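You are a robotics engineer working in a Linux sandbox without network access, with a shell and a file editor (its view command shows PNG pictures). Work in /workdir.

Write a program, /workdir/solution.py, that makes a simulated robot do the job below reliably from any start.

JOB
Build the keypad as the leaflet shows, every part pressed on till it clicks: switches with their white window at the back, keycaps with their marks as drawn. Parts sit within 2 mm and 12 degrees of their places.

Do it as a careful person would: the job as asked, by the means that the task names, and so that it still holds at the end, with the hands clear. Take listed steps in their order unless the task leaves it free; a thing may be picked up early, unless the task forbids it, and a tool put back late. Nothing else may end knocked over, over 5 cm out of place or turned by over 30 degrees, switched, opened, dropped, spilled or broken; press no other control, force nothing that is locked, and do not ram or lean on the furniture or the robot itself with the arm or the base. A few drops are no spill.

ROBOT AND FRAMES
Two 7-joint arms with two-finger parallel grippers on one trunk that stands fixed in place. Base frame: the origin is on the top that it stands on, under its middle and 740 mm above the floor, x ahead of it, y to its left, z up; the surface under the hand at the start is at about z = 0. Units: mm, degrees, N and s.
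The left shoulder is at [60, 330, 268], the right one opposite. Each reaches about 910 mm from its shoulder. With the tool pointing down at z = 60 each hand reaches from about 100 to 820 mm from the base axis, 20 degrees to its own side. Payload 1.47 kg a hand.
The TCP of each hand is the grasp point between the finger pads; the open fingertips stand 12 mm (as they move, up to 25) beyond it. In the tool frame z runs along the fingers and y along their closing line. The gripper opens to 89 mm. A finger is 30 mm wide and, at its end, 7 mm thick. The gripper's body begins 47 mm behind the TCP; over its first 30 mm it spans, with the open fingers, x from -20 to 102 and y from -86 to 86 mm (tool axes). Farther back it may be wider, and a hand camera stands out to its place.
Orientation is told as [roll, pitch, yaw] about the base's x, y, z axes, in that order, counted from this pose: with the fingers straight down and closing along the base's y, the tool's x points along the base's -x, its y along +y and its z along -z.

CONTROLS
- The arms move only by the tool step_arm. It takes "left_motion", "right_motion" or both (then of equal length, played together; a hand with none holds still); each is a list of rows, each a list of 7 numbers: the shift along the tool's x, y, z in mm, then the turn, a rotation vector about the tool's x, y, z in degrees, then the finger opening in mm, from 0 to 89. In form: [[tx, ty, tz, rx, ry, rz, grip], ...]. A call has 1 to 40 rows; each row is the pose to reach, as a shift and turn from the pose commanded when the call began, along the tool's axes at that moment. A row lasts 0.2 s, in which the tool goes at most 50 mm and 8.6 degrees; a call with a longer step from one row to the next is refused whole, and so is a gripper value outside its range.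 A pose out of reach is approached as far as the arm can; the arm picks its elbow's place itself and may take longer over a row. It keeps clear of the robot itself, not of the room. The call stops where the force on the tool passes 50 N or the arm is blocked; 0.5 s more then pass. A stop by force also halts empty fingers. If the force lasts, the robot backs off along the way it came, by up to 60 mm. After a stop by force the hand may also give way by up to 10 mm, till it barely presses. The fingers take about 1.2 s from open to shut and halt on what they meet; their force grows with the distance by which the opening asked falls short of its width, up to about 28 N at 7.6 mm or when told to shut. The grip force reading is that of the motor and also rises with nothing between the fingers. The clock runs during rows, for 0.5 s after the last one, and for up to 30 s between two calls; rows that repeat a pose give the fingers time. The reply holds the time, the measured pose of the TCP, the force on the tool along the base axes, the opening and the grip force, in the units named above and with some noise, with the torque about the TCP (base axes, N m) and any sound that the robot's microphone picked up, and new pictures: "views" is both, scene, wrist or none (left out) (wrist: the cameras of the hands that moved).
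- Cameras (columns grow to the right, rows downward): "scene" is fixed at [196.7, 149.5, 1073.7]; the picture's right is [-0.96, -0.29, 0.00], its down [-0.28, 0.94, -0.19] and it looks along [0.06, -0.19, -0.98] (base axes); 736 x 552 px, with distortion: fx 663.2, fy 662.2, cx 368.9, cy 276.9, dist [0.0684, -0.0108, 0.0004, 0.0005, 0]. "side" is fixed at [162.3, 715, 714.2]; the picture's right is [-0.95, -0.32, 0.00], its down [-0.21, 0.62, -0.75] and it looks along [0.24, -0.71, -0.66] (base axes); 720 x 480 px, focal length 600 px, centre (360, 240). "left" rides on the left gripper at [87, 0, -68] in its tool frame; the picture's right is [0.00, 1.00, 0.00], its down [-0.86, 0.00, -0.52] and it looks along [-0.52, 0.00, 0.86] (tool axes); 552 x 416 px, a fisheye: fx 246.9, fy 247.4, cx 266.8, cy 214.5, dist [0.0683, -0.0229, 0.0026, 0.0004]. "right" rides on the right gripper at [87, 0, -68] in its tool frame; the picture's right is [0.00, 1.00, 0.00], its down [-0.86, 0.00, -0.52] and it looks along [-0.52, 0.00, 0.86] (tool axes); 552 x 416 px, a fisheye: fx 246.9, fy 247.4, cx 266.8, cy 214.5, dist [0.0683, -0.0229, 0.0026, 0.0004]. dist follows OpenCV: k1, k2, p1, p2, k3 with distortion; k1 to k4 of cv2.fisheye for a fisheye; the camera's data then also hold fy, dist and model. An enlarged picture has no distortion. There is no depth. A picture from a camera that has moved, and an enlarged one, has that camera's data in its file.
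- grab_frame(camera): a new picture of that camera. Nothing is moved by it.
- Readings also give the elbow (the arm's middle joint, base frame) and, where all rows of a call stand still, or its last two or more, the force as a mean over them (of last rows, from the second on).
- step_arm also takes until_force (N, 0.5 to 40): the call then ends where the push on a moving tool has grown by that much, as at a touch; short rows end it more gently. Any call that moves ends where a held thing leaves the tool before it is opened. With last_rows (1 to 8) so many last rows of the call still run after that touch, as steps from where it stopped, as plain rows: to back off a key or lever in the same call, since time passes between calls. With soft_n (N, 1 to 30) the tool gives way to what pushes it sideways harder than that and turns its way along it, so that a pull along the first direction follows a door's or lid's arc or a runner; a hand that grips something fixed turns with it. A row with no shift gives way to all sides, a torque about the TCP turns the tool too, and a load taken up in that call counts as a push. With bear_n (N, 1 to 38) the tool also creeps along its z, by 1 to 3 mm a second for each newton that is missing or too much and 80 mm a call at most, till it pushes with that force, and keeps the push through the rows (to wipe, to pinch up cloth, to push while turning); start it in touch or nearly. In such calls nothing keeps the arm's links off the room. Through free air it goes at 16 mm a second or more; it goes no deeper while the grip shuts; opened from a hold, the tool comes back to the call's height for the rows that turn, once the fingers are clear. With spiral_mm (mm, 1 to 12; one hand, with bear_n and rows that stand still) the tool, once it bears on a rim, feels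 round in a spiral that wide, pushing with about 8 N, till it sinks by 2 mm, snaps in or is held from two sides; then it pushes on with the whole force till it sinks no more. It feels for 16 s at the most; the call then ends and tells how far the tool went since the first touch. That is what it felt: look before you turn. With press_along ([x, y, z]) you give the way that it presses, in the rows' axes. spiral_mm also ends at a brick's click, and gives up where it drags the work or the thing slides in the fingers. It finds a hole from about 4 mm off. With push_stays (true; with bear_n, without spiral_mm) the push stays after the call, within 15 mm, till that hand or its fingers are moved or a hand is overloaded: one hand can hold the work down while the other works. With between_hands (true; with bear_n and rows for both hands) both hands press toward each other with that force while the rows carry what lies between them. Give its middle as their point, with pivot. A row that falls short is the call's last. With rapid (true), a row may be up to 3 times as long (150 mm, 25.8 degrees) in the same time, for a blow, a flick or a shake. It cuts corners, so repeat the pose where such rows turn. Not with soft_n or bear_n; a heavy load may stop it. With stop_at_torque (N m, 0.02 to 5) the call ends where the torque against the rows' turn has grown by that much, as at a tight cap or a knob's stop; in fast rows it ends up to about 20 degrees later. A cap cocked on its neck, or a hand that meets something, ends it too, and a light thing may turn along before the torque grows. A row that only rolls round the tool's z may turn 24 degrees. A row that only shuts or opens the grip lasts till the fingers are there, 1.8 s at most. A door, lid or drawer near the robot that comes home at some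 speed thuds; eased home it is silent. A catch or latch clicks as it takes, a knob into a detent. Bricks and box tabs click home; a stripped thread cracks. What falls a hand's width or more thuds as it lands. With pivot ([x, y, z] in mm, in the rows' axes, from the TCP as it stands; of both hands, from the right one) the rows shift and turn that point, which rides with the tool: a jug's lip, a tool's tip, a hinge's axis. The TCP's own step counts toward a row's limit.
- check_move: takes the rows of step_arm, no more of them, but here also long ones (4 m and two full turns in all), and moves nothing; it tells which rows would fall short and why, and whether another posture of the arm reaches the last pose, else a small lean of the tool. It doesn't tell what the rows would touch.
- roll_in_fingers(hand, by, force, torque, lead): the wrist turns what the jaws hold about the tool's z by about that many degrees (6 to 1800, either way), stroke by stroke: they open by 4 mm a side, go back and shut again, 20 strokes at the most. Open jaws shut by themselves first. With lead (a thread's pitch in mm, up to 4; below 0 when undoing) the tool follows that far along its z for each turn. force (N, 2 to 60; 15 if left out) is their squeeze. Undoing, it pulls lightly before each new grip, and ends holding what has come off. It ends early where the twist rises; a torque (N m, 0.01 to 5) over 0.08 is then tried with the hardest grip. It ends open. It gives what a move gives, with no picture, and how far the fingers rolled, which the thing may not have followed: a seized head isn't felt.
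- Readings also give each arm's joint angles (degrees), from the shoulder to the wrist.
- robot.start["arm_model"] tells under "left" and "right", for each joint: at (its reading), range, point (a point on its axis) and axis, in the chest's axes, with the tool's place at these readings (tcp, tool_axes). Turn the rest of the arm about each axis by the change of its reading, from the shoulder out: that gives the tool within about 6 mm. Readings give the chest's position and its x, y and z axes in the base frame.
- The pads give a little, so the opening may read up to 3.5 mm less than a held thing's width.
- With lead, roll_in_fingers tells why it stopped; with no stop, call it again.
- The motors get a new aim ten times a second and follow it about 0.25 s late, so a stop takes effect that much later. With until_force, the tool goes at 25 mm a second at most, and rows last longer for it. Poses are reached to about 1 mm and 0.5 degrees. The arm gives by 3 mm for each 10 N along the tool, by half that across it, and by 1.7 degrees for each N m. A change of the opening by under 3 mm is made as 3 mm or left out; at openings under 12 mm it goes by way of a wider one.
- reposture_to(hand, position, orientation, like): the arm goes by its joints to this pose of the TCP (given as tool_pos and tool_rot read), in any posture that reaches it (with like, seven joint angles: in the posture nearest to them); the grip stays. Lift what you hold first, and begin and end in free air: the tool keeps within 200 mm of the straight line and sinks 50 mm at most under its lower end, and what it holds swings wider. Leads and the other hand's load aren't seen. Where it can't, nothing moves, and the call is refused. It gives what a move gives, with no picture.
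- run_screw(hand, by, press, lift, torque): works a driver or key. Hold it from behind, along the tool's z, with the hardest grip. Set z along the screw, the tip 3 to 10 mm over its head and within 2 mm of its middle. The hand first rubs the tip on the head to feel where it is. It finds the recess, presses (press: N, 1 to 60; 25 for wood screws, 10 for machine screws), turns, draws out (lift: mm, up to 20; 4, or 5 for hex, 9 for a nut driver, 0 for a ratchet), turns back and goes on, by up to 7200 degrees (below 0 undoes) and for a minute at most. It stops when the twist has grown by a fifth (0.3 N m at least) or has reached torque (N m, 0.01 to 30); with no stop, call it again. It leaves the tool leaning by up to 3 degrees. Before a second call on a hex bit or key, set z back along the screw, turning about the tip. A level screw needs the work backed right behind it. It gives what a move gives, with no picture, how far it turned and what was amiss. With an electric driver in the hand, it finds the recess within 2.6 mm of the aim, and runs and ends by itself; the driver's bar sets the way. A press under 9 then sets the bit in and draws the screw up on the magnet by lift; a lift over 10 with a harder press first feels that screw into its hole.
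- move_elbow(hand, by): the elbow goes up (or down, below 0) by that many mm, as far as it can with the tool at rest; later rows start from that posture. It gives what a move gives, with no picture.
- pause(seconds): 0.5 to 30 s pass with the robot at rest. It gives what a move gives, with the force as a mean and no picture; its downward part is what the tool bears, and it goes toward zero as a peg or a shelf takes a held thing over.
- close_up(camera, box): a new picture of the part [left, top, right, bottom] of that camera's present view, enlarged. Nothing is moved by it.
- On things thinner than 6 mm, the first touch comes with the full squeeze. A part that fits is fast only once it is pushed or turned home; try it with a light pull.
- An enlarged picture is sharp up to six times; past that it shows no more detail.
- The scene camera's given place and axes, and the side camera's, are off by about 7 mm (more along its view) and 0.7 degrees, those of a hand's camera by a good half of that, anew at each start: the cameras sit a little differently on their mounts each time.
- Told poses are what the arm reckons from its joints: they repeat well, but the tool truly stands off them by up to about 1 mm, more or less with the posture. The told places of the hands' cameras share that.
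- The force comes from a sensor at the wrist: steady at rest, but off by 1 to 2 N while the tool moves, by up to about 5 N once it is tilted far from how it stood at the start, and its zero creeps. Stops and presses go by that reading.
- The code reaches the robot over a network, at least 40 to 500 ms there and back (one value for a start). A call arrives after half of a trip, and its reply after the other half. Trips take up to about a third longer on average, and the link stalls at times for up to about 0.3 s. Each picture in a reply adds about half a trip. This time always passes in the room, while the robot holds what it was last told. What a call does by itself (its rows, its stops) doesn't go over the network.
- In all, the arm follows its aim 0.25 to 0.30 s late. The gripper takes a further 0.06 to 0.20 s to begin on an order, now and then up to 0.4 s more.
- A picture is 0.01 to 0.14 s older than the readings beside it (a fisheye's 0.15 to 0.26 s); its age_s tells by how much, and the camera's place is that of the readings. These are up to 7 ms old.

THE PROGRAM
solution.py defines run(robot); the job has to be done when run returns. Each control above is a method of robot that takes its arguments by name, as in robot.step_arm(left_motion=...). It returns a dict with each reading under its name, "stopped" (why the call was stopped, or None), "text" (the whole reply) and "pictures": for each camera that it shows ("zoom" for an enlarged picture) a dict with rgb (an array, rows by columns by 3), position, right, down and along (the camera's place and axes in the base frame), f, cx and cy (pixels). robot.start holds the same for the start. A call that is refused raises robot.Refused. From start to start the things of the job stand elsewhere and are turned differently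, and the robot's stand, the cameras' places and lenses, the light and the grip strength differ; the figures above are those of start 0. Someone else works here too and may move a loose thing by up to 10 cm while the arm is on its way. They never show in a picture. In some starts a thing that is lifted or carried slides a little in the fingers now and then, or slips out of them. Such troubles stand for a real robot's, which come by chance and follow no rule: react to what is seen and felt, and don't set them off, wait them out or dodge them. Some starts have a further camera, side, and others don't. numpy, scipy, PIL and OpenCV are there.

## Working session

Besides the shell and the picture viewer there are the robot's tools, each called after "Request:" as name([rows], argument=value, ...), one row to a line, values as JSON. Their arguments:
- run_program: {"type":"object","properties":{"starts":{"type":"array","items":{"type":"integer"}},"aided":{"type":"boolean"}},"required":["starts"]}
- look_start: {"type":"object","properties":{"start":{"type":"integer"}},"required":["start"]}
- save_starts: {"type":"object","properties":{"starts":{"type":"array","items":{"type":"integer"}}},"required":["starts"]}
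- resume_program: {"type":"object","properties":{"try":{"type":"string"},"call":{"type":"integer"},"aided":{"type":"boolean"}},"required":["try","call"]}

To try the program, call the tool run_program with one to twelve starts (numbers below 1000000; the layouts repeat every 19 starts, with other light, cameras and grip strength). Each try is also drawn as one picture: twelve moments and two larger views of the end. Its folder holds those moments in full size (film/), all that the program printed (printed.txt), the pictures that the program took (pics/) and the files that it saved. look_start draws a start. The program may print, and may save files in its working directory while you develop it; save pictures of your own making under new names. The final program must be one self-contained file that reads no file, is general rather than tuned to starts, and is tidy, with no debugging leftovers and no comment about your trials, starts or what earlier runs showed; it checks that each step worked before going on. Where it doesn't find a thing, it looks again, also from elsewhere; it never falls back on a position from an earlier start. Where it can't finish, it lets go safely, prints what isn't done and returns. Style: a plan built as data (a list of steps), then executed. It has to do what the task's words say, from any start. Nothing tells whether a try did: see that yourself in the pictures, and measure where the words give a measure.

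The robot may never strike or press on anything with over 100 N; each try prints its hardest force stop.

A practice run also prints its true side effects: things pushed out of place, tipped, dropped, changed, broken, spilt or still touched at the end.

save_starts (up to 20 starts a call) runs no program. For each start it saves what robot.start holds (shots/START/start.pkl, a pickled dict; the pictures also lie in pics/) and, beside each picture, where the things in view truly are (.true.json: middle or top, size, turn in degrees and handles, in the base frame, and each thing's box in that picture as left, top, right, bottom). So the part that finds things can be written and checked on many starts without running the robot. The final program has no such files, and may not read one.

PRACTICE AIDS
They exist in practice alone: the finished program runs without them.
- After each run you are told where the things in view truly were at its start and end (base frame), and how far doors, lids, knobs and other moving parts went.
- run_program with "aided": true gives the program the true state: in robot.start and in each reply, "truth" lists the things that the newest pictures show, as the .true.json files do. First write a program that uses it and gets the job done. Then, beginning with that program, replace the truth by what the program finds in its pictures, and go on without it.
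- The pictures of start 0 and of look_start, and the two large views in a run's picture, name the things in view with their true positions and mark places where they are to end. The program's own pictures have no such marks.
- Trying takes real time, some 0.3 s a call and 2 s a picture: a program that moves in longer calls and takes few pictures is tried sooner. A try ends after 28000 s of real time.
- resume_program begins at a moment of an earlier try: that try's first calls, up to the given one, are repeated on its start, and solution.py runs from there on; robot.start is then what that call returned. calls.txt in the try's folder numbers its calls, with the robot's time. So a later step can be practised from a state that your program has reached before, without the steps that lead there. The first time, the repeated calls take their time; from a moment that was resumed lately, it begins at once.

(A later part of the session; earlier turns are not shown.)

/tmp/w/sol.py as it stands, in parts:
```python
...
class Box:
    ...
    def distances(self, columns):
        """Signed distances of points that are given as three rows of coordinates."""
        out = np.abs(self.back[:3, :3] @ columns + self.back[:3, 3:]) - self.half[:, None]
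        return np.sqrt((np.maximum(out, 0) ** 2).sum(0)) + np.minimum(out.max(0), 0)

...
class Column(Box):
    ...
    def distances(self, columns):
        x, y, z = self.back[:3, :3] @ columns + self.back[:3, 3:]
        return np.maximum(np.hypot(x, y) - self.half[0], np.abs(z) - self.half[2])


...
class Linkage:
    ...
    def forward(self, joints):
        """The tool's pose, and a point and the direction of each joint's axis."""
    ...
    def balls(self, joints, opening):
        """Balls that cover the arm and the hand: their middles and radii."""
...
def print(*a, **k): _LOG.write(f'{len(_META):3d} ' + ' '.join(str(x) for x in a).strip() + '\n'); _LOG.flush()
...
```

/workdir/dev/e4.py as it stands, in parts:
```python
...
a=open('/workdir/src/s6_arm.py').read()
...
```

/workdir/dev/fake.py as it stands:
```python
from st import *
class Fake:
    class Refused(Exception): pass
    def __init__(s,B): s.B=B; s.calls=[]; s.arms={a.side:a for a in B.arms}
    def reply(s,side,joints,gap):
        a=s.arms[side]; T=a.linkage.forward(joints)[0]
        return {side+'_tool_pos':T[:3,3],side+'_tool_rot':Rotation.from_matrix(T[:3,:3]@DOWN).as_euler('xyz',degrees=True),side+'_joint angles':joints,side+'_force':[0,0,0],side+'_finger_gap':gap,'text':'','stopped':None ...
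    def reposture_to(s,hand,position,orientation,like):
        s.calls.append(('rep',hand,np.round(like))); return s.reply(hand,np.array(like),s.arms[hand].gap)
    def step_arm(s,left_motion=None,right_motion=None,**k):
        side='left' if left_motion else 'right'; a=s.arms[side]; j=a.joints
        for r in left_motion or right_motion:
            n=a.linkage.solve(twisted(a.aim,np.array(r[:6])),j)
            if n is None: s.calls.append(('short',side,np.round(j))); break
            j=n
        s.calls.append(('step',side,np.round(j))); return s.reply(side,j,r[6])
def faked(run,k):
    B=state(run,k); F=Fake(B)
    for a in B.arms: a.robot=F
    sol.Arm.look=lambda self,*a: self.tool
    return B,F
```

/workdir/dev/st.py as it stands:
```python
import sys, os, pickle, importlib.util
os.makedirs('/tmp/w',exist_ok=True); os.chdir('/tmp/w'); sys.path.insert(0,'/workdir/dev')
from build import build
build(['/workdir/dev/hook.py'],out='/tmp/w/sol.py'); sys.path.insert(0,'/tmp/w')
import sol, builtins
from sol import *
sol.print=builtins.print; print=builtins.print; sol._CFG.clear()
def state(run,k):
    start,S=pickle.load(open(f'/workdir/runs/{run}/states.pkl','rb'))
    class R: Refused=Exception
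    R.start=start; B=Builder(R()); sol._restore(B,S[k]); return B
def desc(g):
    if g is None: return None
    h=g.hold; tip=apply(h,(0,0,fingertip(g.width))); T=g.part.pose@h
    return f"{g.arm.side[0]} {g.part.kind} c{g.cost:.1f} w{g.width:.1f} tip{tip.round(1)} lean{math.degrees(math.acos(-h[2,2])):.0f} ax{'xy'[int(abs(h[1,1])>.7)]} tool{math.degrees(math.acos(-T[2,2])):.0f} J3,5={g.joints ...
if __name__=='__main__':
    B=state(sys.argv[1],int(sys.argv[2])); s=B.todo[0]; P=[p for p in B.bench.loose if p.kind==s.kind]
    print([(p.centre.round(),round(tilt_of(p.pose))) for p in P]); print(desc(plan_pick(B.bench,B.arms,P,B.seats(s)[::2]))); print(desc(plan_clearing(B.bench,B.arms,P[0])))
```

```bash
cd /workdir/dev; cat > t_x.py <<'E'
from fake import *
B,F=faked('031_start18',44); a=B.arms[1]; print(B.bench.right)
p=np.array([28., -26.,   3., 149., -23.,  35.,  48.]); q=np.array([25., -15.,   0., 115.,   0.,  80.,   6.]); r=np.array([  9., -84.,  21., 172.,  37.,  68., -36.])
for s,e in (p,r),(q,r):
  for j in np.linspace(s,e,9):
    m,rad=a.linkage.balls(j,89); T,P,A=a.linkage.forward(j)
    print(j.round(),'elbow',P[3].round(),'axis',A[3].round(2),'wall',(m[:4,1]-rad[:4]-B.bench.right).round(),'foot',(a.linkage.foot.distances(np.float32(m[:5].T))-rad[:5]).round())
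E
python t_x.py; grep -h room ../runs/*start18/log.txt ../runs/*start37/log.txt | cut -c1-40 | sort | uniq -c; grep -rn "leant" ../runs/*/printed.txt ../runs/*/log.txt | cut -c1-200
```

```text
-486.0
[ 28. -26.   3. 149. -23.  35.  48.] elbow [ -13. -366.  555.] axis [-0.51  0.86 -0.02] wall [ 48.  25.  85. 156.] foot [ -9. 130.  94.  68. 122.]
[ 26. -33.   5. 152. -16.  39.  38.] elbow [ -47. -376.  542.] axis [-0.5   0.86 -0.05] wall [ 43.  15.  74. 145.] foot [-15. 117.  90.  72.  95.]
[ 23. -40.   8. 155.  -8.  43.  27.] elbow [ -81. -383.  525.] axis [-0.48  0.87 -0.08] wall [ 39.   8.  66. 136.] foot [-24. 100.  81.  72.  69.]
[ 21. -48.  10. 158.  -0.  47.  16.] elbow [-113. -387.  503.] axis [-0.46  0.88 -0.13] wall [ 38.   4.  61. 129.] foot [-34.  78.  68.  68.  60.]
[ 18. -55.  12. 160.   7.  52.   6.] elbow [-143. -386.  478.] axis [-0.42  0.89 -0.17] wall [ 38.   5.  58. 123.] foot [-43.  58.  52.  60.  60.]
[ 16. -62.  14. 163.  14.  56.  -4.] elbow [-170. -383.  450.] axis [-0.38  0.9  -0.22] wall [ 40.   8.  58. 120.] foot [-30.  83.  31.  48.  57.]
[ 14. -70.  16. 166.  22.  60. -15.] elbow [-193. -377.  418.] axis [-0.32  0.91 -0.27] wall [ 43.  14.  61. 119.] foot [-19. 104.   8.  33.  51.]
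[ 11. -77.  19. 169.  30.  64. -26.] elbow [-212. -367.  384.] axis [-0.26  0.91 -0.31] wall [ 47.  24.  66. 119.] foot [-11. 121.  16.  16.  42.]
[  9. -84.  21. 172.  37.  68. -36.] elbow [-226. -356.  348.] axis [-0.18  0.92 -0.36] wall [ 53.  35.  72. 120.] foot [ -5. 134.  30.  -3.  31.]
[ 25. -15.   0. 115.   0.  80.   6.] elbow [  37. -340.  565.] axis [-0.42  0.91 -0.  ] wall [ 61.  51. 104. 170.] foot [ -4. 140. 150. 171. 200.]
[ 23. -24.   3. 122.   5.  78.   1.] elbow [  -5. -355.  558.] axis [-0.43  0.9  -0.02] wall [ 54.  36.  91. 157.] foot [ -7. 133. 146. 170. 185.]
[ 21. -32.   5. 129.   9.  77.  -4.] elbow [ -46. -366.  544.] axis [-0.43  0.9  -0.05] wall [ 48.  25.  80. 147.] foot [-14. 119. 135. 162. 180.]
[ 19. -41.   8. 136.  14.  76. -10.] elbow [ -86. -373.  524.] axis [-0.42  0.9  -0.09] wall [ 45.  18.  73. 139.] foot [-24.  99. 118. 147. 168.]
[ 17. -50.  10. 144.  18.  74. -15.] elbow [-124. -376.  498.] axis [-0.4   0.91 -0.14] wall [ 43.  15.  68. 133.] foot [-37.  73.  94. 126. 150.]
[ 15. -58.  13. 151.  23.  72. -20.] elbow [-157. -376.  466.] axis [-0.37  0.91 -0.19] wall [ 43.  15.  66. 129.] foot [-37.  69.  65. 100. 126.]
[ 13. -67.  16. 158.  28.  71. -26.] elbow [-186. -372.  430.] axis [-0.32  0.91 -0.25] wall [ 45.  19.  67. 126.] foot [-23.  97.  32.  68.  97.]
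[ 11. -75.  18. 165.  32.  70. -31.] elbow [-209. -365.  390.] axis [-0.26  0.92 -0.31] wall [ 48.  26.  69. 123.] foot [-12. 118.  14.  34.  65.]
[  9. -84.  21. 172.  37.  68. -36.] elbow [-226. -356.  348.] axis [-0.18  0.92 -0.36] wall [ 53.  35.  72. 120.] foot [ -5. 134.  30.  -3.  31.]
      1  20 room -484.5 700.5 532.5 3 [(np.float
      1 144 room -484.5 705.0 532.5 3 [(np.float
      1 159 room -484.5 678.0 532.5 3 [(np.float
      1 174 room -484.5 705.0 532.5 3 [(np.float
      1 208 room -486.0 702.0 532.5 3 [(np.float
      1 251 room -486.0 690.0 532.5 3 [(np.float
      1 310 room -484.5 705.0 532.5 3 [(np.float
      1 330 room -487.5 703.5 532.5 3 [(np.float
../runs/003_start17/printed.txt:22:the right forearm leant on something, up to 139 N
../runs/010_start36/printed.txt:1:   >> ['the right upper arm leant on something, up to 841 N', 'hardest press of base, trunk or arm so far: 840 N', 'stops so far: 1', 'stopped (right hand): the arm w
../runs/010_start36/printed.txt:2:   >> ['the right upper arm leant on something, up to 889 N', 'hardest press of base, trunk or arm so far: 889 N', 'stops so far: 1']
../runs/010_start36/printed.txt:3:   >> ['the right upper arm leant on something, up to 908 N', 'hardest press of base, trunk or arm so far: 907 N', 'stops so far: 1']
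../runs/010_start36/printed.txt:4:   >> ['the right upper arm leant on something, up to 885 N', 'hardest press of base, trunk or arm so far: 907 N', 'stops so far: 1']
../runs/010_start36/printed.txt:5:   >> ['the right upper arm leant on something, up to 865 N', 'hardest press of base, trunk or arm so far: 907 N', 'stops so far: 1']
../runs/010_start36/printed.txt:6:   >> ['the right upper arm leant on something, up to 835 N', 'hardest press of base, trunk or arm so far: 907 N', 'stops so far: 1']
../runs/010_start36/printed.txt:9:   >> ['the right upper arm leant on something, up to 804 N', 'hardest press of base, trunk or arm so far: 907 N', 'stops so far: 1']
../runs/010_start36/printed.txt:10:   >> ['the right upper arm leant on something, up to 772 N', 'hardest press of base, trunk or arm so far: 907 N', 'stops so far: 1']
../runs/010_start36/printed.txt:11:   >> ['the right upper arm leant on something, up to 797 N', 'hardest press of base, trunk or arm so far: 907 N', 'stops so far: 1']
../runs/010_start36/printed.txt:12:   >> ['the right upper arm leant on something, up to 730 N', 'hardest press of base, trunk or arm so far: 907 N', 'stops so far: 1']
../runs/010_start36/printed.txt:13:   >> ['the right upper arm leant on something, up to 713 N', 'hardest press of base, trunk or arm so far: 907 N', 'stops so far: 1']
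../runs/010_start36/printed.txt:14:   >> ['the right upper arm leant on something, up to 687 N', 'hardest press of base, trunk or arm so far: 907 N', 'stops so far: 1']
../runs/010_start36/printed.txt:17:   >> ['the right upper arm leant on something, up to 654 N', 'hardest press of base, trunk or arm so far: 907 N', 'stops so far: 1']
../runs/010_start36/printed.txt:18:   >> ['the right upper arm leant on something, up to 645 N', 'hardest press of base, trunk or arm so far: 907 N', 'stops so far: 1']
../runs/010_start36/printed.txt:19:   >> ['the right upper arm leant on something, up to 623 N', 'hardest press of base, trunk or arm so far: 907 N', 'stops so far: 1']
../runs/010_start36/printed.txt:20:   >> ['the right upper arm leant on something, up to 601 N', 'hardest press of base, trunk or arm so far: 907 N', 'stops so far: 1']
../runs/010_start36/printed.txt:21:   >> ['the right upper arm leant on something, up to 597 N', 'hardest press of base, trunk or arm so far: 907 N', 'stops so far: 1']
../runs/010_start36/printed.txt:22:   >> ['the right upper arm leant on something, up to 581 N', 'hardest press of base, trunk or arm so far: 907 N', 'stops so far: 1']
../runs/010_start36/printed.txt:24:   >> ['the right upper arm leant on something, up to 551 N', 'hardest press of base, trunk or arm so far: 907 N', 'stops so far: 1']
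../runs/010_start36/printed.txt:25:   >> ['the right upper arm leant on something, up to 551 N', 'hardest press of base, trunk or arm so far: 907 N', 'stops so far: 1']
../runs/010_start36/printed.txt:26:   >> ['the right upper arm leant on something, up to 530 N', 'hardest press of base, trunk or arm so far: 907 N', 'stops so far: 1']
../runs/010_start36/printed.txt:28:   >> ['the right upper arm leant on something, up to 512 N', 'hardest press of base, trunk or arm so far: 907 N', 'stops so far: 1']
../runs/010_start36/printed.txt:30:   >> ['the right upper arm leant on something, up to 502 N', 'hardest press of base, trunk or arm so far: 907 N', 'stops so far: 1']
../runs/010_start36/printed.txt:32:   >> ['the right upper arm leant on something, up to 493 N', 'hardest press of base, trunk or arm so far: 907 N', 'stops so far: 1']
../runs/010_start36/printed.txt:34:   >> ['the right upper arm leant on something, up to 484 N', 'hardest press of base, trunk or arm so far: 907 N', 'stops so far: 1']
../runs/010_start36/printed.txt:35:   >> ['the right upper arm leant on something, up to 470 N', 'hardest press of base, trunk or arm so far: 907 N', 'stops so far: 1']
../runs/010_start36/printed.txt:37:   >> ['the right upper arm leant on something, up to 462 N', 'hardest press of base, trunk or arm so far: 907 N', 'stops so far: 1']
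../runs/010_start36/printed.txt:39:   >> ['the right upper arm leant on something, up to 453 N', 'hardest press of base, trunk or arm so far: 907 N', 'stops so far: 1']
../runs/010_start36/printed.txt:41:   >> ['the right upper arm leant on something, up to 445 N', 'hardest press of base, trunk or arm so far: 907 N', 'stops so far: 1']
../runs/010_start36/printed.txt:43:   >> ['the right upper arm leant on something, up to 437 N', 'hardest press of base, trunk or arm so far: 907 N', 'stops so far: 1']
../runs/010_start36/printed.txt:45:   >> ['the right upper arm leant on something, up to 426 N', 'hardest press of base, trunk or arm so far: 907 N', 'stops so far: 1']
../runs/010_start36/printed.txt:47:   >> ['the right upper arm leant on something, up to 417 N', 'hardest press of base, trunk or arm so far: 907 N', 'stops so far: 1']
../runs/010_start36/printed.txt:48:   >> ['the right upper arm leant on something, up to 404 N', 'hardest press of base, trunk or arm so far: 907 N', 'stops so far: 1']
../runs/010_start36/printed.txt:50:   >> ['the right upper arm leant on something, up to 389 N', 'hardest press of base, trunk or arm so far: 907 N', 'stops so far: 1']
../runs/010_start36/printed.txt:52:   >> ['the right upper arm leant on something, up to 380 N', 'hardest press of base, trunk or arm so far: 907 N', 'stops so far: 1']
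../runs/010_start36/printed.txt:54:   >> ['the right upper arm leant on something, up to 373 N', 'hardest press of base, trunk or arm so far: 907 N', 'stops so far: 1']
../runs/010_start36/printed.txt:56:   >> ['the right upper arm leant on something, up to 367 N', 'hardest press of base, trunk or arm so far: 907 N', 'stops so far: 1']
../runs/010_start36/printed.txt:58:   >> ['the right upper arm leant on something, up to 360 N', 'hardest press of base, trunk or arm so far: 907 N', 'stops so far: 1']
../runs/010_start36/printed.txt:60:   >> ['the right upper arm leant on something, up to 353 N', 'hardest press of base, trunk or arm so far: 907 N', 'stops so far: 1']
../runs/010_start36/printed.txt:62:   >> ['the right upper arm leant on something, up to 347 N', 'hardest press of base, trunk or arm so far: 907 N', 'stops so far: 1']
../runs/010_start36/printed.txt:64:   >> ['the right upper arm leant on something, up to 341 N', 'hardest press of base, trunk or arm so far: 907 N', 'stops so far: 1']
../runs/010_start36/printed.txt:66:   >> ['the right upper arm leant on something, up to 335 N', 'hardest press of base, trunk or arm so far: 907 N', 'stops so far: 1']
../runs/010_start36/printed.txt:68:   >> ['the right upper arm leant on something, up to 329 N', 'hardest press of base, trunk or arm so far: 907 N', 'stops so far: 1']
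../runs/010_start36/printed.txt:70:   >> ['the right upper arm leant on something, up to 323 N', 'hardest press of base, trunk or arm so far: 907 N', 'stops so far: 1']
../runs/010_start36/printed.txt:72:   >> ['the right upper arm leant on something, up to 317 N', 'hardest press of base, trunk or arm so far: 907 N', 'stops so far: 1']
../runs/010_start36/printed.txt:74:   >> ['the right upper arm leant on something, up to 312 N', 'hardest press of base, trunk or arm so far: 907 N', 'stops so far: 1']
../runs/010_start36/printed.txt:76:   >> ['the right upper arm leant on something, up to 306 N', 'hardest press of base, trunk or arm so far: 907 N', 'stops so far: 1']
../runs/010_start36/printed.txt:78:   >> ['the right upper arm leant on something, up to 301 N', 'hardest press of base, trunk or arm so far: 907 N', 'stops so far: 1']
../runs/010_start36/printed.txt:80:   >> ['the right upper arm leant on something, up to 296 N', 'hardest press of base, trunk or arm so far: 907 N', 'stops so far: 1']
../runs/010_start36/printed.txt:82:   >> ['the right upper arm leant on something, up to 291 N', 'hardest press of base, trunk or arm so far: 907 N', 'stops so far: 1']
../runs/010_start36/printed.txt:84:   >> ['the right upper arm leant on something, up to 285 N', 'hardest press of base, trunk or arm so far: 907 N', 'stops so far: 1']
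../runs/010_start36/printed.txt:86:   >> ['the right upper arm leant on something, up to 280 N', 'hardest press of base, trunk or arm so far: 907 N', 'stops so far: 1']
../runs/010_start36/printed.txt:88:   >> ['the right upper arm leant on something, up to 275 N', 'hardest press of base, trunk or arm so far: 907 N', 'stops so far: 1']
../runs/010_start36/printed.txt:90:   >> ['the right upper arm leant on something, up to 270 N', 'hardest press of base, trunk or arm so far: 907 N', 'stops so far: 1']
../runs/010_start36/printed.txt:92:   >> ['the right upper arm leant on something, up to 267 N', 'hardest press of base, trunk or arm so far: 907 N', 'stops so far: 1']
../runs/010_start36/printed.txt:94:   >> ['the right upper arm leant on something, up to 262 N', 'hardest press of base, trunk or arm so far: 907 N', 'stops so far: 1']
../runs/010_start36/printed.txt:96:   >> ['the right upper arm leant on something, up to 257 N', 'hardest press of base, trunk or arm so far: 907 N', 'stops so far: 1']
../runs/010_start36/printed.txt:98:   >> ['the right upper arm leant on something, up to 258 N', 'hardest press of base, trunk or arm so far: 907 N', 'stops so far: 1']
../runs/010_start36/printed.txt:100:   >> ['the right upper arm leant on something, up to 256 N', 'hardest press of base, trunk or arm so far: 907 N', 'stops so far: 1']
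../runs/010_start36/printed.txt:101:   >> ['the right upper arm leant on something, up to 250 N', 'hardest press of base, trunk or arm so far: 907 N', 'stops so far: 1']
../runs/010_start36/printed.txt:102:   >> ['the right upper arm leant on something, up to 244 N', 'hardest press of base, trunk or arm so far: 907 N', 'stops so far: 1']
../runs/010_start36/printed.txt:103:   >> ['the right upper arm leant on something, up to 245 N', 'hardest press of base, trunk or arm so far: 907 N', 'stops so far: 1']
../runs/010_start36/printed.txt:104:   >> ['the right upper arm leant on something, up to 252 N', 'hardest press of base, trunk or arm so far: 907 N', 'stops so far: 1']
../runs/010_start36/printed.txt:105:   >> ['the right upper arm leant on something, up to 237 N', 'hardest press of base, trunk or arm so far: 907 N', 'stops so far: 1']
../runs/010_start36/printed.txt:106:   >> ['the right upper arm leant on something, up to 231 N', 'hardest press of base, trunk or arm so far: 907 N', 'stops so far: 1']
../runs/010_start36/printed.txt:107:   >> ['the right upper arm leant on something, up to 231 N', 'hardest press of base, trunk or arm so far: 907 N', 'stops so far: 1']
../runs/010_start36/printed.txt:110:   >> ['the right upper arm leant on something, up to 215 N', 'hardest press of base, trunk or arm so far: 907 N', 'stops so far: 1']
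../runs/010_start36/printed.txt:111:   >> ['the right upper arm leant on something, up to 217 N', 'hardest press of base, trunk or arm so far: 907 N', 'stops so far: 1']
../runs/010_start36/printed.txt:112:   >> ['the right upper arm leant on something, up to 212 N', 'hardest press of base, trunk or arm so far: 907 N', 'stops so far: 1']
../runs/010_start36/printed.txt:113:   >> ['the right upper arm leant on something, up to 205 N', 'hardest press of base, trunk or arm so far: 907 N', 'stops so far: 1']
< truncated lines 99-107 >
...>> ['the right upper arm leant on something, up to 173 N', 'hardest press of base, trunk or arm so far: 907 N', 'stops so far: 1']
../runs/010_start36/printed.txt:128:   >> ['the right upper arm leant on something, up to 169 N', 'hardest press of base, trunk or arm so far: 907 N', 'stops so far: 1']
../runs/010_start36/printed.txt:130:   >> ['the right upper arm leant on something, up to 169 N', 'hardest press of base, trunk or arm so far: 907 N', 'stops so far: 1']
../runs/010_start36/printed.txt:132:   >> ['the right upper arm leant on something, up to 166 N', 'hardest press of base, trunk or arm so far: 907 N', 'stops so far: 1']
../runs/010_start36/printed.txt:134:   >> ['the right upper arm leant on something, up to 163 N', 'hardest press of base, trunk or arm so far: 907 N', 'stops so far: 1']
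../runs/010_start36/printed.txt:136:   >> ['the right upper arm leant on something, up to 161 N', 'hardest press of base, trunk or arm so far: 907 N', 'stops so far: 1']
../runs/010_start36/printed.txt:138:   >> ['the right upper arm leant on something, up to 159 N', 'hardest press of base, trunk or arm so far: 907 N', 'stops so far: 1']
../runs/010_start36/printed.txt:140:   >> ['the right upper arm leant on something, up to 160 N', 'hardest press of base, trunk or arm so far: 907 N', 'stops so far: 1']
../runs/010_start36/printed.txt:141:   >> ['the right upper arm leant on something, up to 156 N', 'hardest press of base, trunk or arm so far: 907 N', 'stops so far: 1']
../runs/010_start36/printed.txt:143:   >> ['the right upper arm leant on something, up to 148 N', 'hardest press of base, trunk or arm so far: 907 N', 'stops so far: 1']
../runs/010_start36/printed.txt:145:   >> ['the right upper arm leant on something, up to 145 N', 'hardest press of base, trunk or arm so far: 907 N', 'stops so far: 1']
../runs/010_start36/printed.txt:147:   >> ['the right upper arm leant on something, up to 143 N', 'hardest press of base, trunk or arm so far: 907 N', 'stops so far: 1']
../runs/010_start36/printed.txt:149:   >> ['the right upper arm leant on something, up to 142 N', 'hardest press of base, trunk or arm so far: 907 N', 'stops so far: 1']
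../runs/010_start36/printed.txt:151:   >> ['the right upper arm leant on something, up to 139 N', 'hardest press of base, trunk or arm so far: 907 N', 'stops so far: 1']
../runs/010_start36/printed.txt:153:   >> ['the right upper arm leant on something, up to 137 N', 'hardest press of base, trunk or arm so far: 907 N', 'stops so far: 1']
../runs/010_start36/printed.txt:155:   >> ['the right upper arm leant on something, up to 135 N', 'hardest press of base, trunk or arm so far: 907 N', 'stops so far: 1']
../runs/010_start36/printed.txt:157:   >> ['the right upper arm leant on something, up to 133 N', 'hardest press of base, trunk or arm so far: 907 N', 'stops so far: 1']
../runs/010_start36/printed.txt:159:   >> ['the right upper arm leant on something, up to 131 N', 'hardest press of base, trunk or arm so far: 907 N', 'stops so far: 1']
../runs/010_start36/printed.txt:161:   >> ['the right upper arm leant on something, up to 129 N', 'hardest press of base, trunk or arm so far: 907 N', 'stops so far: 1']
../runs/010_start36/printed.txt:163:   >> ['the right upper arm leant on something, up to 126 N', 'hardest press of base, trunk or arm so far: 907 N', 'stops so far: 1']
../runs/010_start36/printed.txt:165:   >> ['the right upper arm leant on something, up to 124 N', 'hardest press of base, trunk or arm so far: 907 N', 'stops so far: 1']
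../runs/010_start36/printed.txt:167:   >> ['the right upper arm leant on something, up to 122 N', 'hardest press of base, trunk or arm so far: 907 N', 'stops so far: 1']
../runs/010_start36/printed.txt:169:   >> ['the right upper arm leant on something, up to 120 N', 'hardest press of base, trunk or arm so far: 907 N', 'stops so far: 1']
../runs/010_start36/printed.txt:171:   >> ['the right upper arm leant on something, up to 118 N', 'hardest press of base, trunk or arm so far: 907 N', 'stops so far: 1']
../runs/010_start36/printed.txt:173:   >> ['the right upper arm leant on something, up to 116 N', 'hardest press of base, trunk or arm so far: 907 N', 'stops so far: 1']
../runs/010_start36/printed.txt:175:   >> ['the right upper arm leant on something, up to 114 N', 'hardest press of base, trunk or arm so far: 907 N', 'stops so far: 1']
../runs/010_start36/printed.txt:177:   >> ['the right upper arm leant on something, up to 112 N', 'hardest press of base, trunk or arm so far: 907 N', 'stops so far: 1']
../runs/010_start36/printed.txt:179:   >> ['the right upper arm leant on something, up to 110 N', 'hardest press of base, trunk or arm so far: 907 N', 'stops so far: 1']
../runs/010_start36/printed.txt:181:   >> ['the right upper arm leant on something, up to 108 N', 'hardest press of base, trunk or arm so far: 907 N', 'stops so far: 1']
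../runs/010_start36/printed.txt:183:   >> ['the right upper arm leant on something, up to 106 N', 'hardest press of base, trunk or arm so far: 907 N', 'stops so far: 1']
../runs/010_start36/printed.txt:185:   >> ['the right upper arm leant on something, up to 104 N', 'hardest press of base, trunk or arm so far: 907 N', 'stops so far: 1']
../runs/010_start36/printed.txt:187:   >> ['the right upper arm leant on something, up to 111 N', 'hardest press of base, trunk or arm so far: 907 N', 'stops so far: 1']
../runs/010_start36/printed.txt:189:   >> ['the right upper arm leant on something, up to 119 N', 'hardest press of base, trunk or arm so far: 907 N', 'stops so far: 1']
../runs/010_start36/printed.txt:190:   >> ['the right upper arm leant on something, up to 115 N', 'hardest press of base, trunk or arm so far: 907 N', 'stops so far: 1']
../runs/010_start36/printed.txt:191:   >> ['the right upper arm leant on something, up to 111 N', 'hardest press of base, trunk or arm so far: 907 N', 'stops so far: 1']
../runs/010_start36/printed.txt:192:   >> ['the right upper arm leant on something, up to 113 N', 'hardest press of base, trunk or arm so far: 907 N', 'stops so far: 1']
../runs/010_start36/printed.txt:193:   >> ['the right upper arm leant on something, up to 126 N', 'hardest press of base, trunk or arm so far: 907 N', 'stops so far: 1']
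../runs/010_start36/printed.txt:194:   >> ['the right upper arm leant on something, up to 113 N', 'hardest press of base, trunk or arm so far: 907 N', 'stops so far: 1']
../runs/010_start36/printed.txt:195:   >> ['the right upper arm leant on something, up to 111 N', 'hardest press of base, trunk or arm so far: 907 N', 'stops so far: 1']
../runs/010_start36/printed.txt:196:   >> ['the right upper arm leant on something, up to 115 N', 'hardest press of base, trunk or arm so far: 907 N', 'stops so far: 1']
../runs/010_start36/printed.txt:199:   >> ['the right upper arm leant on something, up to 101 N', 'hardest press of base, trunk or arm so far: 907 N', 'stops so far: 1']
../runs/010_start36/printed.txt:200:   >> ['the right upper arm leant on something, up to 110 N', 'hardest press of base, trunk or arm so far: 907 N', 'stops so far: 1']
../runs/010_start36/printed.txt:201:   >> ['the right upper arm leant on something, up to 102 N', 'hardest press of base, trunk or arm so far: 907 N', 'stops so far: 1']
../runs/010_start36/printed.txt:202:   >> ['the right upper arm leant on something, up to 103 N', 'hardest press of base, trunk or arm so far: 907 N', 'stops so far: 1']
../runs/010_start36/printed.txt:203:   >> ['the right upper arm leant on something, up to 100 N', 'hardest press of base, trunk or arm so far: 907 N', 'stops so far: 1']
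../runs/010_start36/printed.txt:204:   >> ['the right upper arm leant on something, up to 96 N', 'hardest press of base, trunk or arm so far: 907 N', 'stops so far: 1']
../runs/010_start36/printed.txt:206:   >> ['the right upper arm leant on something, up to 103 N', 'hardest press of base, trunk or arm so far: 907 N', 'stops so far: 1']
../runs/010_start36/printed.txt:207:   >> ['the right upper arm leant on something, up to 109 N', 'hardest press of base, trunk or arm so far: 907 N', 'stops so far: 1']
../runs/010_start36/printed.txt:208:   >> ['the right upper arm leant on something, up to 95 N', 'hardest press of base, trunk or arm so far: 907 N', 'stops so far: 1']
../runs/010_start36/printed.txt:210:   >> ['the right upper arm leant on something, up to 90 N', 'hardest press of base, trunk or arm so far: 907 N', 'stops so far: 1']
../runs/010_start36/printed.txt:212:   >> ['the right upper arm leant on something, up to 89 N', 'hardest press of base, trunk or arm so far: 907 N', 'stops so far: 1']
../runs/010_start36/printed.txt:214:   >> ['the right upper arm leant on something, up to 94 N', 'hardest press of base, trunk or arm so far: 907 N', 'stops so far: 1']
../runs/010_start36/printed.txt:216:   >> ['the right upper arm leant on something, up to 88 N', 'hardest press of base, trunk or arm so far: 907 N', 'stops so far: 1']
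../runs/010_start36/printed.txt:217:   >> ['the right upper arm leant on something, up to 87 N', 'hardest press of base, trunk or arm so far: 907 N', 'stops so far: 1']
../runs/010_start36/printed.txt:219:   >> ['the right upper arm leant on something, up to 87 N', 'hardest press of base, trunk or arm so far: 907 N', 'stops so far: 1']
../runs/010_start36/printed.txt:221:   >> ['the right upper arm leant on something, up to 85 N', 'hardest press of base, trunk or arm so far: 907 N', 'stops so far: 1']
../runs/010_start36/printed.txt:223:   >> ['the right upper arm leant on something, up to 85 N', 'hardest press of base, trunk or arm so far: 907 N', 'stops so far: 1']
../runs/010_start36/printed.txt:225:   >> ['the right upper arm leant on something, up to 84 N', 'hardest press of base, trunk or arm so far: 907 N', 'stops so far: 1']
../runs/010_start36/printed.txt:227:   >> ['the right upper arm leant on something, up to 87 N', 'hardest press of base, trunk or arm so far: 907 N', 'stops so far: 1']
../runs/010_start36/printed.txt:229:   >> ['the right upper arm leant on something, up to 87 N', 'hardest press of base, trunk or arm so far: 907 N', 'stops so far: 1']
../runs/010_start36/printed.txt:230:   >> ['the right upper arm leant on something, up to 84 N', 'hardest press of base, trunk or arm so far: 907 N', 'stops so far: 1']
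../runs/010_start36/printed.txt:232:   >> ['the right upper arm leant on something, up to 82 N', 'hardest press of base, trunk or arm so far: 907 N', 'stops so far: 1']
../runs/010_start36/printed.txt:234:   >> ['the right upper arm leant on something, up to 78 N', 'hardest press of base, trunk or arm so far: 907 N', 'stops so far: 1']
../runs/010_start36/printed.txt:236:   >> ['the right upper arm leant on something, up to 76 N', 'hardest press of base, trunk or arm so far: 907 N', 'stops so far: 1']
../runs/010_start36/printed.txt:238:   >> ['the right upper arm leant on something, up to 76 N', 'hardest press of base, trunk or arm so far: 907 N', 'stops so far: 1']
../runs/010_start36/printed.txt:240:   >> ['the right upper arm leant on something, up to 75 N', 'hardest press of base, trunk or arm so far: 907 N', 'stops so far: 1']
../runs/010_start36/printed.txt:242:   >> ['the right upper arm leant on something, up to 74 N', 'hardest press of base, trunk or arm so far: 907 N', 'stops so far: 1']
../runs/010_start36/printed.txt:244:   >> ['the right upper arm leant on something, up to 73 N', 'hardest press of base, trunk or arm so far: 907 N', 'stops so far: 1']
../runs/010_start36/printed.txt:246:   >> ['the right upper arm leant on something, up to 71 N', 'hardest press of base, trunk or arm so far: 907 N', 'stops so far: 1']
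../runs/010_start36/printed.txt:248:   >> ['the right upper arm leant on something, up to 71 N', 'hardest press of base, trunk or arm so far: 907 N', 'stops so far: 1']
../runs/010_start36/printed.txt:250:   >> ['the right upper arm leant on something, up to 71 N', 'hardest press of base, trunk or arm so far: 907 N', 'stops so far: 1']
../runs/010_start36/printed.txt:252:   >> ['the right upper arm leant on something, up to 70 N', 'hardest press of base, trunk or arm so far: 907 N', 'stops so far: 1']
../runs/010_start36/printed.txt:254:   >> ['the right upper arm leant on something, up to 69 N', 'hardest press of base, trunk or arm so far: 907 N', 'stops so far: 1']
../runs/010_start36/printed.txt:256:   >> ['the right upper arm leant on something, up to 68 N', 'hardest press of base, trunk or arm so far: 907 N', 'stops so far: 1']
../runs/010_start36/printed.txt:258:   >> ['the right upper arm leant on something, up to 67 N', 'hardest press of base, trunk or arm so far: 907 N', 'stops so far: 1']
../runs/010_start36/printed.txt:260:   >> ['the right upper arm leant on something, up to 67 N', 'hardest press of base, trunk or arm so far: 907 N', 'stops so far: 1']
../runs/010_start36/printed.txt:262:   >> ['the right upper arm leant on something, up to 66 N', 'hardest press of base, trunk or arm so far: 907 N', 'stops so far: 1']
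../runs/010_start36/printed.txt:264:   >> ['the right upper arm leant on something, up to 66 N', 'hardest press of base, trunk or arm so far: 907 N', 'stops so far: 1']
../runs/010_start36/printed.txt:266:   >> ['the right upper arm leant on something, up to 65 N', 'hardest press of base, trunk or arm so far: 907 N', 'stops so far: 1']
../runs/010_start36/printed.txt:268:   >> ['the right upper arm leant on something, up to 63 N', 'hardest press of base, trunk or arm so far: 907 N', 'stops so far: 1']
../runs/010_start36/printed.txt:270:   >> ['the right upper arm leant on something, up to 64 N', 'hardest press of base, trunk or arm so far: 907 N', 'stops so far: 1']
../runs/010_start36/printed.txt:272:   >> ['the right upper arm leant on something, up to 70 N', 'hardest press of base, trunk or arm so far: 907 N', 'stops so far: 1']
../runs/010_start36/printed.txt:274:   >> ['the right upper arm leant on something, up to 72 N', 'hardest press of base, trunk or arm so far: 907 N', 'stops so far: 1']
../runs/010_start36/printed.txt:275:   >> ['the right upper arm leant on something, up to 73 N', 'hardest press of base, trunk or arm so far: 907 N', 'stops so far: 1']
../runs/010_start36/printed.txt:276:   >> ['the right upper arm leant on something, up to 69 N', 'hardest press of base, trunk or arm so far: 907 N', 'stops so far: 1']
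../runs/010_start36/printed.txt:277:   >> ['the right upper arm leant on something, up to 75 N', 'hardest press of base, trunk or arm so far: 907 N', 'stops so far: 1']
../runs/010_start36/printed.txt:278:   >> ['the right upper arm leant on something, up to 123 N', 'hardest press of base, trunk or arm so far: 907 N', 'stops so far: 2', 'stopped (right hand): the arm
../runs/031_start18/log.txt:384:310 REPLY right 1857 ['the right forearm leant on something, up to 50 N', 'hardest press of base, trunk or arm so far: 48 N', 'stops so far: 1', 'stopped (right hand): grep: ../runs/*start37/log.txt: No such file or directory
```

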